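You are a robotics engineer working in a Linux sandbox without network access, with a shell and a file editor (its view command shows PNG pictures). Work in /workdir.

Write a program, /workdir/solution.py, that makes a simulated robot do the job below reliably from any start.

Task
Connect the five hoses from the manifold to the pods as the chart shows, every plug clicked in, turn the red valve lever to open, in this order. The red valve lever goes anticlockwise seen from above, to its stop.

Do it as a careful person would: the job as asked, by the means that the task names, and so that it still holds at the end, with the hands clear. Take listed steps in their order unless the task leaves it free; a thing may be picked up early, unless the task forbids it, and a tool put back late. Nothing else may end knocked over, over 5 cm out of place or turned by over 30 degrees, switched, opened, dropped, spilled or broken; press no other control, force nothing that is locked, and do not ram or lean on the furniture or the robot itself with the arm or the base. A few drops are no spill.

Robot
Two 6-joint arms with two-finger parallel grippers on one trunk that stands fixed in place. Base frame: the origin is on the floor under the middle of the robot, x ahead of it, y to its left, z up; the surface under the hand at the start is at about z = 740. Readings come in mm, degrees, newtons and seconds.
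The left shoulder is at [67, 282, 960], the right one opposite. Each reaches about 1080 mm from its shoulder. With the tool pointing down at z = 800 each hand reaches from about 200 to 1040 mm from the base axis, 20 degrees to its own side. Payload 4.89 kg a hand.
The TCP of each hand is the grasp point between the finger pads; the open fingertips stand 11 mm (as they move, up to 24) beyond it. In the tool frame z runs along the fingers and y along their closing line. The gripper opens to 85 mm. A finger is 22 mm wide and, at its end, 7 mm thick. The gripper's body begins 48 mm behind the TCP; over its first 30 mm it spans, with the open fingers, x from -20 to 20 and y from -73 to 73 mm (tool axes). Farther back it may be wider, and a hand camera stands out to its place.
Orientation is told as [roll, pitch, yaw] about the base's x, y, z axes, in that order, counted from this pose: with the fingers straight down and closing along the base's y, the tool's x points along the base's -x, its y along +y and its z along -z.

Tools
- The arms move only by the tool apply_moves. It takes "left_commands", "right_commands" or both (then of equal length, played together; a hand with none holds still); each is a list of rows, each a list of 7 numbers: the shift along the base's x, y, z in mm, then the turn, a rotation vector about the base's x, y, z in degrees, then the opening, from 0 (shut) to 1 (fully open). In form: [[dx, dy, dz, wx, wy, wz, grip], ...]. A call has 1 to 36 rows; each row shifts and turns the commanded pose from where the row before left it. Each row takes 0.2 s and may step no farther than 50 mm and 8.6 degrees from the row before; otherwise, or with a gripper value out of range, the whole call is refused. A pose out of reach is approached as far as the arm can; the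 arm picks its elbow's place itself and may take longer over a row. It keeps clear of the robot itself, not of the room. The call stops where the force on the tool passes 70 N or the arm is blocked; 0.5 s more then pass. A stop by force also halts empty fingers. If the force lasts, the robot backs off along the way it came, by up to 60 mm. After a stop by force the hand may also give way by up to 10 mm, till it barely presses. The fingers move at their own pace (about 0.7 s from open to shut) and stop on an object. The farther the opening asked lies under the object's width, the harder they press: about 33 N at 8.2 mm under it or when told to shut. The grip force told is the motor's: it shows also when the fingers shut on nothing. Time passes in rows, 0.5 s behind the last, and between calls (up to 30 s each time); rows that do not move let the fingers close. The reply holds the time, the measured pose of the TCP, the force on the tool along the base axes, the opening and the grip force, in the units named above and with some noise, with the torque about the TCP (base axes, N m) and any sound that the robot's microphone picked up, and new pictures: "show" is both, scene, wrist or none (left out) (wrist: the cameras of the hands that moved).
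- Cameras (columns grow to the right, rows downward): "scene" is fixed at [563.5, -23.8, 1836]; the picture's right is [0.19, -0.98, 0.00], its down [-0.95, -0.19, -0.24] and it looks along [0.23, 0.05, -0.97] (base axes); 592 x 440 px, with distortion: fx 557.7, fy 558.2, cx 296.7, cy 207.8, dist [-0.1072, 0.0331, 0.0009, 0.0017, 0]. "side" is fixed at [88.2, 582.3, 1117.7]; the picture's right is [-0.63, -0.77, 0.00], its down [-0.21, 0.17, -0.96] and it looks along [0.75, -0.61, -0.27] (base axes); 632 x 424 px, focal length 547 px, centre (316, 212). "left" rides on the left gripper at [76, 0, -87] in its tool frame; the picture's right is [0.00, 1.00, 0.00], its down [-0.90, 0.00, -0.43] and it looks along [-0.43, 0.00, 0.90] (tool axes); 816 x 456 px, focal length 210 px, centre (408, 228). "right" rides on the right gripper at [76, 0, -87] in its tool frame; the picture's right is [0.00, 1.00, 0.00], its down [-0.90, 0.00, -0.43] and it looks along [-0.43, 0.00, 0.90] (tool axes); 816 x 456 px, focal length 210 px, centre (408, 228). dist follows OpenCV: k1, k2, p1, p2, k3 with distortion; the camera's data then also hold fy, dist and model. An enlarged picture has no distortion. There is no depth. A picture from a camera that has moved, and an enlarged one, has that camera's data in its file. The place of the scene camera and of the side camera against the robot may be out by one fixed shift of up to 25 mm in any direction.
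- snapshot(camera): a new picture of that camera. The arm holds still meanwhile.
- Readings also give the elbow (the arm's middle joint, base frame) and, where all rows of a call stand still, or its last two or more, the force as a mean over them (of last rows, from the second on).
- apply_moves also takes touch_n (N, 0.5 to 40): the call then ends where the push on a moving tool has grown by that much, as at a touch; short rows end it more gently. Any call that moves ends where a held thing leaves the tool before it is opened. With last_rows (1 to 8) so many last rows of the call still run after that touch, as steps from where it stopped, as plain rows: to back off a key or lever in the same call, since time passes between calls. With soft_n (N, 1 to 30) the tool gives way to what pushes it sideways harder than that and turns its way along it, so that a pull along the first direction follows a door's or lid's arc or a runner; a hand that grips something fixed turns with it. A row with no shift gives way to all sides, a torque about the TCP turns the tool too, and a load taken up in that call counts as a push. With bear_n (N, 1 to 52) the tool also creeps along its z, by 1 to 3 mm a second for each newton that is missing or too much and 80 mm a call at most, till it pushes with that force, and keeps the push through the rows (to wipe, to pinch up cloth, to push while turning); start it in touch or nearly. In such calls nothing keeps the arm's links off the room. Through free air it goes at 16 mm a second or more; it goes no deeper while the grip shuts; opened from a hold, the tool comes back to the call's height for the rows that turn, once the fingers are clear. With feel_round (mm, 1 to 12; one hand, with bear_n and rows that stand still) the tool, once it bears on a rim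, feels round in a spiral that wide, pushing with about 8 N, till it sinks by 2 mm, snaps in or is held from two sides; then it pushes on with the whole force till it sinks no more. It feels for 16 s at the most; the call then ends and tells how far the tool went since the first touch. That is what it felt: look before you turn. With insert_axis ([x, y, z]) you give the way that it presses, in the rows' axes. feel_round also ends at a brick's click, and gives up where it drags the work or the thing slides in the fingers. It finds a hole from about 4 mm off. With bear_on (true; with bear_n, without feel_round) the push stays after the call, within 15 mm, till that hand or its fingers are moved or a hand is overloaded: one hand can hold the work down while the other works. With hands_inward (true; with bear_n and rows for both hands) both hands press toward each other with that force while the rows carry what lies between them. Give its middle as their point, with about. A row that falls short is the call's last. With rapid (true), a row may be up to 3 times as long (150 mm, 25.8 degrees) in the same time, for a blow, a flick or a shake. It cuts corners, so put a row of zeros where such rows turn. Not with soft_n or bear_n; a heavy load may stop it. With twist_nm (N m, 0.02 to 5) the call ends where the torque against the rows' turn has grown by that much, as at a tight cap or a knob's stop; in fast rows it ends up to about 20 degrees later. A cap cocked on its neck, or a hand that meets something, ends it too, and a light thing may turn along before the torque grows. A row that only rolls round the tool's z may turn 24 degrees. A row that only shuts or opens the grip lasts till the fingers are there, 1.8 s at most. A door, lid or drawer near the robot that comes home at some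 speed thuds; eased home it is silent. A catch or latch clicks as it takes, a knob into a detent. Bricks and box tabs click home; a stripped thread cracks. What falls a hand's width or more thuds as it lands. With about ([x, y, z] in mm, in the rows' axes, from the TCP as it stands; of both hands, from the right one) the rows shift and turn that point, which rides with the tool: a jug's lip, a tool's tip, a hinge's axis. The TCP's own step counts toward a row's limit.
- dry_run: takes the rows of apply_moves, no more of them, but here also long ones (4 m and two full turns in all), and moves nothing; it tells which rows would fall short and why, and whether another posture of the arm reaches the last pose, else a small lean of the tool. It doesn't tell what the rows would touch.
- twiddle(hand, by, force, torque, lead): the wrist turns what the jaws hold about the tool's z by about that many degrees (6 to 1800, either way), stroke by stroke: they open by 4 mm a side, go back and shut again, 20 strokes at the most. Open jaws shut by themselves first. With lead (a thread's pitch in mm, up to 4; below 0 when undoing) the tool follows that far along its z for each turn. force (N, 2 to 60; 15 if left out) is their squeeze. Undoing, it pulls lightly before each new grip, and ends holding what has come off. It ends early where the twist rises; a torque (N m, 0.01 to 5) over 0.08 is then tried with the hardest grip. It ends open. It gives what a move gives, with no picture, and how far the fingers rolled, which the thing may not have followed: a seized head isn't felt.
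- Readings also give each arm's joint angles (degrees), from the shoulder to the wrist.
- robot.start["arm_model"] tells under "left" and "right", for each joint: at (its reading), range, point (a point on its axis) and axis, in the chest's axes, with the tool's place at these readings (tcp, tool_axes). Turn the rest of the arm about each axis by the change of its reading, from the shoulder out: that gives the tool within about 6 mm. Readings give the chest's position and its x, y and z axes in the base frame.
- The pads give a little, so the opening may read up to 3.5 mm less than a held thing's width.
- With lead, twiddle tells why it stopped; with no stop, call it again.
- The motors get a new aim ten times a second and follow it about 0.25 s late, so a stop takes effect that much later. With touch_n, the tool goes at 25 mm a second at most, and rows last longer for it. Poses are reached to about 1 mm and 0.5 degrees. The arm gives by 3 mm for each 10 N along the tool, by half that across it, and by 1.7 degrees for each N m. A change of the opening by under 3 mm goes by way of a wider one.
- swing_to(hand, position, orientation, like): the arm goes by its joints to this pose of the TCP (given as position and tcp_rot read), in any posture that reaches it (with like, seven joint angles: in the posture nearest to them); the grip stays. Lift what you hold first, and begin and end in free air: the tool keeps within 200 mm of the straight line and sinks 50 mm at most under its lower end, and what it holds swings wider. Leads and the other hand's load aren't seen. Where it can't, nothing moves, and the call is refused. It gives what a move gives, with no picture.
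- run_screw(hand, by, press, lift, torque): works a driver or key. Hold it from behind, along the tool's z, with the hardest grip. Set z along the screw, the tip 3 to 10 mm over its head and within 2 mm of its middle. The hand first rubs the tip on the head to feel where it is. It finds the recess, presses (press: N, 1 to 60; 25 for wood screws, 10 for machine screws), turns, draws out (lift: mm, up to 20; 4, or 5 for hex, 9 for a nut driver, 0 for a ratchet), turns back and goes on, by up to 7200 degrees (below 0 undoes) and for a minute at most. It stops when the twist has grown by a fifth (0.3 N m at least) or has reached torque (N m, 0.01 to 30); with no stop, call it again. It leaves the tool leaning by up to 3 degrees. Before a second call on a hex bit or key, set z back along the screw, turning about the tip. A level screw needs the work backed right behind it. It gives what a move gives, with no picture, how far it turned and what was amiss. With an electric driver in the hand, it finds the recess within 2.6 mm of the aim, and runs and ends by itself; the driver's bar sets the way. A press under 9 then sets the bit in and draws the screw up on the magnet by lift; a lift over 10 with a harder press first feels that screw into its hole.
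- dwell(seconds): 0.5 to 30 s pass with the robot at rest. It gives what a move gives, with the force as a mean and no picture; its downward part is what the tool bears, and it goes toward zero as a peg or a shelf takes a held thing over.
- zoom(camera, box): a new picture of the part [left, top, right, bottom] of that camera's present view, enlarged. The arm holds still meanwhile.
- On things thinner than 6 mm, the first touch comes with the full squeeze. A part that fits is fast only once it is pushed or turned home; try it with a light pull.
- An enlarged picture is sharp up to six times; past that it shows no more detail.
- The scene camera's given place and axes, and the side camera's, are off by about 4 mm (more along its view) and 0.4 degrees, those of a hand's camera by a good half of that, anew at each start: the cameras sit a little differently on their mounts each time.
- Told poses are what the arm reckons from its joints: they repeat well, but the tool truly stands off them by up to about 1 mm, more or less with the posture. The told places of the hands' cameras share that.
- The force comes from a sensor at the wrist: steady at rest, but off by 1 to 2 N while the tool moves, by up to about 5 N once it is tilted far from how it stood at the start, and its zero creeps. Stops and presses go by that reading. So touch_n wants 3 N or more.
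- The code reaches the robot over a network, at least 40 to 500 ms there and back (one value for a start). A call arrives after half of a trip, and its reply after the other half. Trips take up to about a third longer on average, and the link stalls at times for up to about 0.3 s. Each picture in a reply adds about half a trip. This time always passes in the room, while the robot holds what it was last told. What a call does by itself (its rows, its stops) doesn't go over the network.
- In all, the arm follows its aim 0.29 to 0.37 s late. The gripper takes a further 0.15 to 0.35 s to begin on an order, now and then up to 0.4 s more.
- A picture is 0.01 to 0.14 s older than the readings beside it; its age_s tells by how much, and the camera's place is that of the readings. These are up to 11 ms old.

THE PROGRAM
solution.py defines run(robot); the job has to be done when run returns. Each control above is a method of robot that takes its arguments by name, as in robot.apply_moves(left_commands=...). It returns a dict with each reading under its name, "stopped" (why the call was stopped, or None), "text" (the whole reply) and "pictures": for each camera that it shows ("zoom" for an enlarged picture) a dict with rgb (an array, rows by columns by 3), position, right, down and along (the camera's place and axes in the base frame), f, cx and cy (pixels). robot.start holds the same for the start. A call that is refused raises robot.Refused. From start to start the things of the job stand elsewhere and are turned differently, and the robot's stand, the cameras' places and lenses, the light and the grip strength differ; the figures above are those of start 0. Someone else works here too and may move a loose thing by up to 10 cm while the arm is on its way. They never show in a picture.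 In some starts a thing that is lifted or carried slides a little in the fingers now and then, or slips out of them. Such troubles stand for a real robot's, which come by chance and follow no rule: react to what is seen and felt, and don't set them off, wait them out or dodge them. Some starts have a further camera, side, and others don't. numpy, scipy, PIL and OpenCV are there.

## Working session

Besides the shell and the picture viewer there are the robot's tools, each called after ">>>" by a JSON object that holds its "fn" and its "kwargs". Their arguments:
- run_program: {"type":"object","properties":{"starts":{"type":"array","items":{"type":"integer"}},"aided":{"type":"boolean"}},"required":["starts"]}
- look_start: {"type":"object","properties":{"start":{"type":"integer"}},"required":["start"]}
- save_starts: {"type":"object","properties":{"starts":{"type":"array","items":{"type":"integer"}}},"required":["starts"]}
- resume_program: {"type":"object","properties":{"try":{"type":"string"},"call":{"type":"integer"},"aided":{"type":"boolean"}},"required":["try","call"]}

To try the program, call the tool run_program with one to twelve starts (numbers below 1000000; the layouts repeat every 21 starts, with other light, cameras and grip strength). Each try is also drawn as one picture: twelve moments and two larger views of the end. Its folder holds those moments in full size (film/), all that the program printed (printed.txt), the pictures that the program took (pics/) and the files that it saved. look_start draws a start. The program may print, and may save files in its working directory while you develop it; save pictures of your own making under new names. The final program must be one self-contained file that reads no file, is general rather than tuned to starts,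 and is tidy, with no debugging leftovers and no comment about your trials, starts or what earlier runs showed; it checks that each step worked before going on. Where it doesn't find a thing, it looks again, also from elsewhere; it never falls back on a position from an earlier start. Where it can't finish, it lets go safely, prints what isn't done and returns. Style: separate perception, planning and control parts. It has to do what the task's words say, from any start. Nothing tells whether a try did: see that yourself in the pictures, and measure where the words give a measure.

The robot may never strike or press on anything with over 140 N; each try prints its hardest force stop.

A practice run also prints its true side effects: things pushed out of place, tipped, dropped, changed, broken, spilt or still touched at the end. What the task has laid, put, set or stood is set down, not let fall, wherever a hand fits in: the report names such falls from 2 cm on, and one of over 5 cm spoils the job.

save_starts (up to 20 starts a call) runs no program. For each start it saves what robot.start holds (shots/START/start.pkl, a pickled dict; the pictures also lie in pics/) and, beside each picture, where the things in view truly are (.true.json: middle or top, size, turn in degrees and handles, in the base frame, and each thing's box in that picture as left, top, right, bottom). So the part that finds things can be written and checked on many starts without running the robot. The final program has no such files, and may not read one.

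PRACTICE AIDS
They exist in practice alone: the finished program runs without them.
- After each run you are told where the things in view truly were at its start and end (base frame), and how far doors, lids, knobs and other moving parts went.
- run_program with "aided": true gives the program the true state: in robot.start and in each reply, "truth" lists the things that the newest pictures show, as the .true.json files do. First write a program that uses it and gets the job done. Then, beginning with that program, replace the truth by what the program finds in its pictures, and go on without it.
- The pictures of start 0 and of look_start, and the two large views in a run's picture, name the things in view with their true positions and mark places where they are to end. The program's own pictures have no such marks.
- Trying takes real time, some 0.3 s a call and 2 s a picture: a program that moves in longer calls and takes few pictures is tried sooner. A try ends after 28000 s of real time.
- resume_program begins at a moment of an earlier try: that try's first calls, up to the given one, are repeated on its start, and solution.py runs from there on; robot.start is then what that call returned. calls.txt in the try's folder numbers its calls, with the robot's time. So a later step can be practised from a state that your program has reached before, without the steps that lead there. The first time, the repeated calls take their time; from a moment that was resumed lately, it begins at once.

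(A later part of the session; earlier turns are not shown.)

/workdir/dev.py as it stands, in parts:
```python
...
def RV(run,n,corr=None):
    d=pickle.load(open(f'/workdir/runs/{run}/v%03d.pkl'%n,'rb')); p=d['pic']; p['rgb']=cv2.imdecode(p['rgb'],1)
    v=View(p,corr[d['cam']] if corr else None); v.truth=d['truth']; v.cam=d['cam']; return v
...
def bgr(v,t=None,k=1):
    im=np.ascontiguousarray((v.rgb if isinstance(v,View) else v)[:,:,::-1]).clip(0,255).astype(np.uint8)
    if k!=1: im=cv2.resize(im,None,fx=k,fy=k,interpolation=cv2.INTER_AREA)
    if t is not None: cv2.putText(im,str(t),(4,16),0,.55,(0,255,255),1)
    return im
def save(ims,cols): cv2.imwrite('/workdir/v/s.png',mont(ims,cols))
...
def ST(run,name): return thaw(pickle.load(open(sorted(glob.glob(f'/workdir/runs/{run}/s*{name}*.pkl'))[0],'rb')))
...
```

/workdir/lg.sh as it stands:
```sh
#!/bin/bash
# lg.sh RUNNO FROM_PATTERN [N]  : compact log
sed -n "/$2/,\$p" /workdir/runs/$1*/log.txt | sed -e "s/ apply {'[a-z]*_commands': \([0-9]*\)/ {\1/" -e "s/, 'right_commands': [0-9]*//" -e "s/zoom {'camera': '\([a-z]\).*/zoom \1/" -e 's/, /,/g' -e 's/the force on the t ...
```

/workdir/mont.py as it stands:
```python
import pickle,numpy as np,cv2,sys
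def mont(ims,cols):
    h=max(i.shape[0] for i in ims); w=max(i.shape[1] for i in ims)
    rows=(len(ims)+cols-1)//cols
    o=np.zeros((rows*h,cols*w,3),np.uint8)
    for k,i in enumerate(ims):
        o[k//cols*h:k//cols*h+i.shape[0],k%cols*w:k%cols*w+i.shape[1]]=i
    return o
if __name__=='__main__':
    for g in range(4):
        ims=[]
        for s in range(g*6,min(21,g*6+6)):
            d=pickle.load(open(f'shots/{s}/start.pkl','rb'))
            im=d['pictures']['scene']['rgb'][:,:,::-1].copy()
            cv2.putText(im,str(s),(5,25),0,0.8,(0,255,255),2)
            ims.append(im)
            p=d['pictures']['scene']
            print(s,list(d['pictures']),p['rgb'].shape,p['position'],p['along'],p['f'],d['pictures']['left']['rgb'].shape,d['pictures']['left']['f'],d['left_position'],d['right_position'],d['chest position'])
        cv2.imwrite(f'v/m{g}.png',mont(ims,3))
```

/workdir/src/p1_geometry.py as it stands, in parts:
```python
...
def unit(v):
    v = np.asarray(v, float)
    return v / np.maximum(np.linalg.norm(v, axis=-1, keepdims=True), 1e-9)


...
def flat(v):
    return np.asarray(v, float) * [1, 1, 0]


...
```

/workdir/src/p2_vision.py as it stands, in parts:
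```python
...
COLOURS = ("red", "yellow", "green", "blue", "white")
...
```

```bash
cd /workdir && ./lg.sh 024_start7 'picked_yellow' 80 230 | tail -32 | head -22; echo; ./lg.sh 024_start18 'both_red' 6 330; echo;  ./lg.sh 024_start10 '== valve' 30 150
```

```text
105 t214.3 {8} L [787.4,378.1,968.7] [-15.0,-37.2,-51.2] F[1.1,1.3,0.1] w36.3/0.1 
  # close_in azimuth=120.00 twist=-10.04
106 zoom l
  # search_plugs found=[[1.00,[791.9 333.4 886. ]^[0.19 0.13 0.97]]]
  # measure_plug support=0.71 pose=[793.2 331.7 883.8]^[0.17 0.13 0.98] guess=[792.7 332.8 884.8]^[0.16 0.13 0.98]
107 t216.5 {5} L [796.1,346.6,930.5] [-15.4,-36.5,-50.6] F[0.6,1.7,0.0] w36.3/0.0 
108 t218.2 {2} L [796.1,346.7,930.5] [-15.4,-36.5,-50.6] F[0.9,1.4,0.0] w14.4/31.0 
109 zoom l
  # measure_held support=0.72 hold=[19.5 -0.1 46.5]^[-0.59 -0.   -0.81]
  # step twists={right:10.15,left:10.19}
  == both_yellow
110 t220.7 {7} L [835.2,332.6,1025.4] [-7.1,-36.8,-70.5] F[0.9,1.6,-0.9] w14.4/30.8 | R [679.4,321.4,1024.7] [0.7,-34.9,14.8] F[1.0,-0.2,-1.0] w14.4/30.4 
111 t223.4 {10} L [839.6,112.4,1026.6] [0.1,-35.9,-90.0] F[0.5,2.1,-0.2] w14.4/31.0 | R [606.8,126.4,1023.6] [0.7,-35.8,-0.5] F[1.1,0.3,-1.4] w14.4/30.4 
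112 t225.5 {7} L [899.5,97.5,905.9] [-0.2,-35.7,-89.9] F[0.2,2.1,0.0] w14.8/30.9 | R [681.3,127.5,904.6] [0.7,-35.8,-0.5] F[0.3,0.1,-0.5] w14.4/30.7 
113 t227.4 {6} L [899.7,62.1,842.0] [-0.2,-35.7,-90.0] F[0.5,2.1,0.3] w14.8/30.8 | R [716.7,126.6,839.9] [0.8,-35.8,-0.5] F[0.4,-0.4,-1.2] w14.4/30.4 
114 zoom l
  # measure_held support=0.28 hold=[17.5  3.8 50.9]^[-0.68 -0.11 -0.73]
  # measure_held support=0.31 hold=[25.1  2.4 49.6]^[-0.65 -0.07 -0.76]
Traceback (most recent call last):
  File "solution.py",line 1722,in run
    try: _run(_Proxy(robot))
         ~~~~^^^^^^^^^^^^^^^

  == both_red
221 t441.6 {7} L [760.6,-274.3,1025.6] [0.7,-34.0,-75.6] F[0.4,-0.4,-2.2] w14.4/44.5 | R [658.0,-368.0,1024.5] [4.0,-38.1,18.2] F[1.6,0.2,-2.7] w14.4/44.7 
222 t444.1 {18} L [794.4,-79.1,1026.5] [0.7,-33.8,-81.7] F[1.1,-1.1,-3.0] w14.4/44.0 | R [663.1,-176.4,1024.6] [2.5,-35.7,10.0] F[1.6,-0.4,-1.8] w0.0/32.7 stopped in row 10 (right hand): the held thing left the tool; the commanded pose is now the measured one
Traceback (most recent call last):
  File "solution.py",line 1722,in run
    try: _run(_Proxy(robot))

  == valve
274 t602.1 {23} L [520.5,429.2,1100.1] [0.1,0.0,-0.2] F[-0.3,0.2,1.3] w24.1/0.1 
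275 t604.8 {9} R [848.3,-199.3,858.3] [-0.1,-12.1,69.8] F[1.0,-1.1,0.2] w0.0/26.7 
276 t606.6 {5} R [849.5,-198.1,798.4] [0.0,-12.1,69.8] F[1.2,-0.5,0.2] w0.0/26.8 
277 t608.1 {3,'touch_n': 15} R [845.2,-208.3,798.6] [-0.1,-12.2,70.0] F[2.4,3.0,0.2] w0.0/27.2 
278 t609.5 {3,'touch_n': 15} R [842.8,-220.9,798.9] [-0.1,-12.2,70.0] F[1.6,3.0,1.2] w0.0/27.4 
279 t610.9 {3,'touch_n': 15} R [842.9,-233.0,799.0] [0.0,-12.2,70.0] F[0.7,2.9,0.1] w0.0/27.1 
280 t612.3 {3,'touch_n': 15} R [846.3,-245.8,798.7] [0.0,-12.1,69.9] F[0.0,2.4,0.2] w0.0/26.8 
281 t613.7 {3,'touch_n': 15} R [851.9,-256.6,798.9] [0.0,-12.1,69.9] F[-0.4,2.3,0.1] w0.0/27.0 
282 t615.2 {3,'touch_n': 15} R [858.8,-266.7,798.6] [0.0,-12.1,69.8] F[-0.8,1.4,0.8] w0.0/26.9 
283 t616.6 {3,'touch_n': 15} R [868.5,-275.3,798.8] [0.0,-12.1,69.9] F[-0.4,0.4,0.6] w0.0/27.1 
284 t618.0 {3,'touch_n': 15} R [876.6,-279.7,798.0] [0.3,-12.0,69.9] F[-7.2,0.6,0.4] w0.0/27.1 
285 t619.2 {3,'touch_n': 15} R [876.7,-279.9,798.0] [0.4,-11.9,70.3] F[-2.4,1.1,0.4] w0.0/27.0 stopped in row 3 (right hand): touch
286 t621.5 {7} R [866.8,-280.9,898.5] [0.2,-11.9,70.2] F[0.7,-0.8,-0.4] w0.0/26.9 
287 t625.8 {17} R [520.0,-430.2,1099.3] [-0.1,-0.2,-0.2] F[1.1,0.2,-0.3] w0.0/27.3 
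```

```bash
cd /workdir && cat > t7.py <<'EOF'
from dev import *
run='024_start7'
job,=ST(run,'both_yellow')
ims=[bgr(RV(run,n),n) for n in (109,114)]
print([t for t in RV(run,114).truth if 'yellow' in t['name']])
f=sorted(glob.glob(f'runs/{run}/film/*')); print(f[-4:])
ims+=[cv2.resize(cv2.imread(x),(816,456)) for x in f[-2:]]
save(ims,2)
EOF
python3 t7.py
```

```text
[{'name': 'yellow hose', 'centre': [815.0, 97.0, 905.0], 'corners': [[899.0, 46.0, 833.0], [899.0, 46.0, 833.0], [726.0, 127.0, 837.0], [726.0, 127.0, 837.0]], 'top_z': 960.0}, {'name': 'yellow hose plug', 'centre': [903.0, 37.0, 812.0], 'size': [17.0, 15.0, 44.0], 'yaw': 178.0, 'tilt': 26, 'foot_top_z': [788.0, 836.0]}, {'name': 'yellow hose plug', 'centre': [726.0, 127.0, 814.0], 'size': [17.0, 15.0, 44.0], 'yaw': 167.0, 'tilt': 1, 'foot_top_z': [792.0, 836.0]}]
['runs/024_start7/film/08_153s.png', 'runs/024_start7/film/09_173s.png', 'runs/024_start7/film/10_208s.png', 'runs/024_start7/film/11_228s.png']
```

View /workdir/v/s.png

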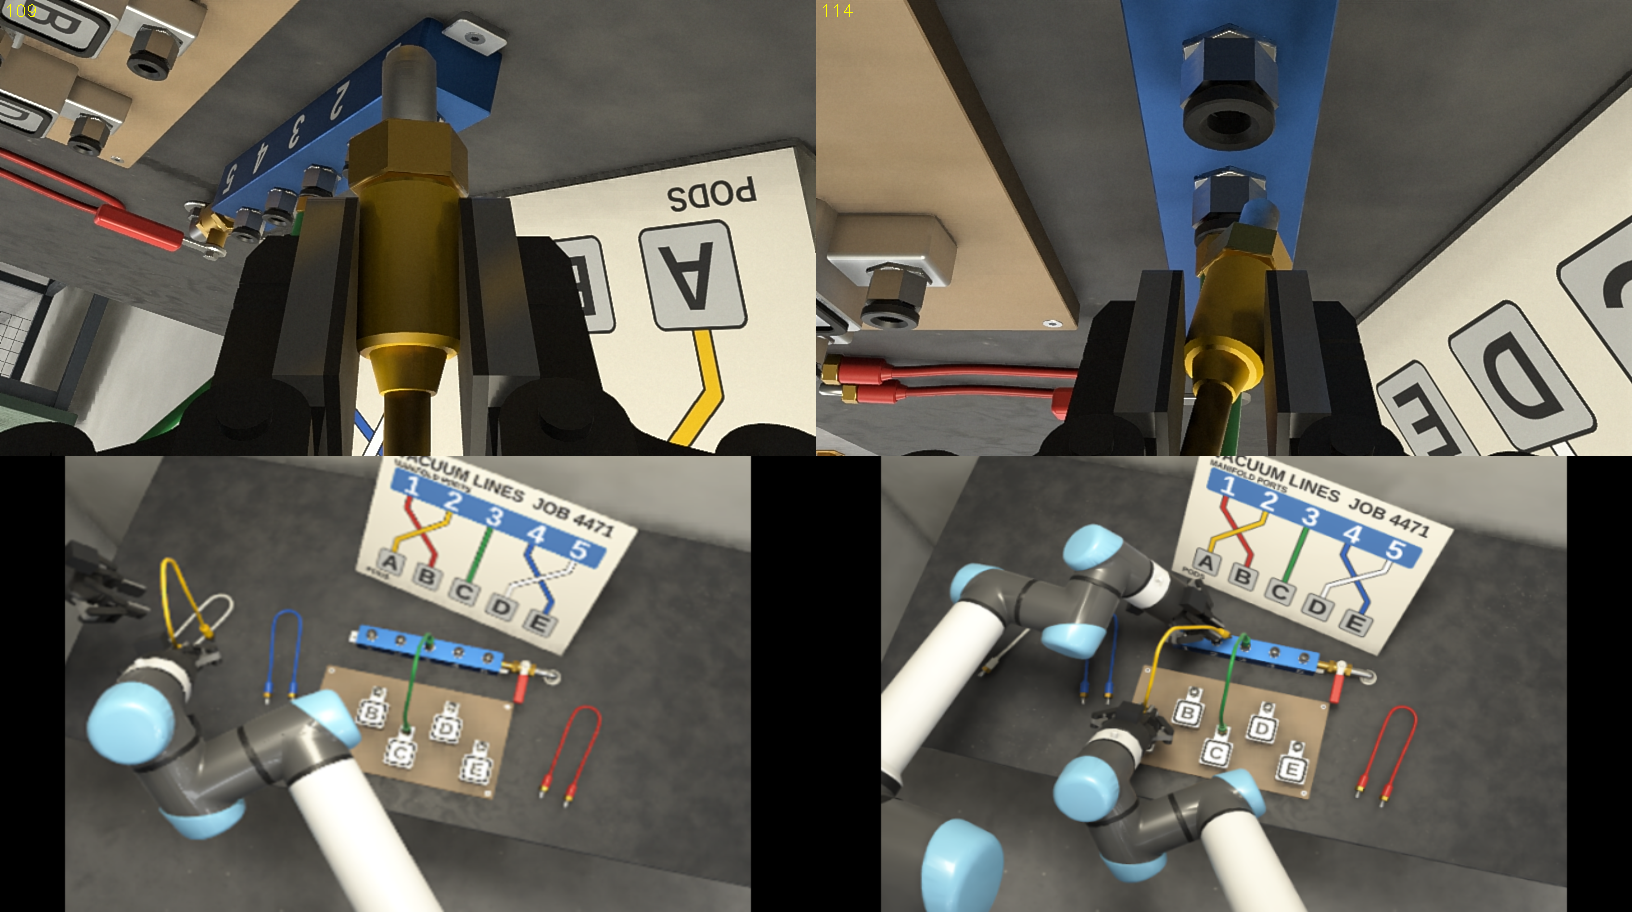

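```bash
cd /workdir && cat > t7.py <<'EOF'
from dev import *
import json
ims=[]
col=dict(red=(0,0,255),yellow=(0,220,255),green=(0,200,0),blue=(255,120,0),white=(255,255,255))
for s in range(21):
    T={}
    for f in glob.glob(f'shots/{s}/pics/*.true.json'):
        d=json.load(open(f)); d=d if isinstance(d,list) else d.get('things',d)
        for t in d: T[(t['name'],tuple(t['centre']))]=t
    im=np.full((190,520,3),50,np.uint8); k=.4
    px=lambda p:(int(260-p[1]*k),int(185-(p[0]-580)*k))
    y0=[c for n,c in T if 'lever' in n][0][1]+170
    cv2.rectangle(im,px((645,y0+172)),px((835,y0-172)),(90,130,160),1); cv2.rectangle(im,px((883,y0+130)),px((917,y0-230)),(255,150,0),1); cv2.line(im,px((900,y0-170)),px((826,y0-170)),(0,0,200),6)
    for c in COLOURS:
        P_=[np.array(x) for n,x in T if n==c+' hose plug']; H=[np.array(x) for n,x in T if n==c+' hose']
        if len(P_)<2 or not H: continue
        m=(P_[0]+P_[1])/2; u=unit(flat(H[0]-m)); w=(P_[0]-P_[1])/2
        pts=[P_[0]-22*u]+[m+155*u+w*np.cos(a)+u*23*np.sin(a) for a in np.linspace(0,np.pi,9)]+[P_[1]-22*u]
        cv2.polylines(im,[np.array([px(p) for p in pts])],False,col[c],1,cv2.LINE_AA)
        for p in P_[:2]: cv2.line(im,px(p-5*u),px(p+18*u),col[c],5)
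    cv2.putText(im,str(s),(250,20),0,.6,(0,255,255),1); im[-1]=0; im[:,-1]=0; ims.append(im)
save(ims,3)
EOF
python3 t7.py
```

```text
(no output)
```

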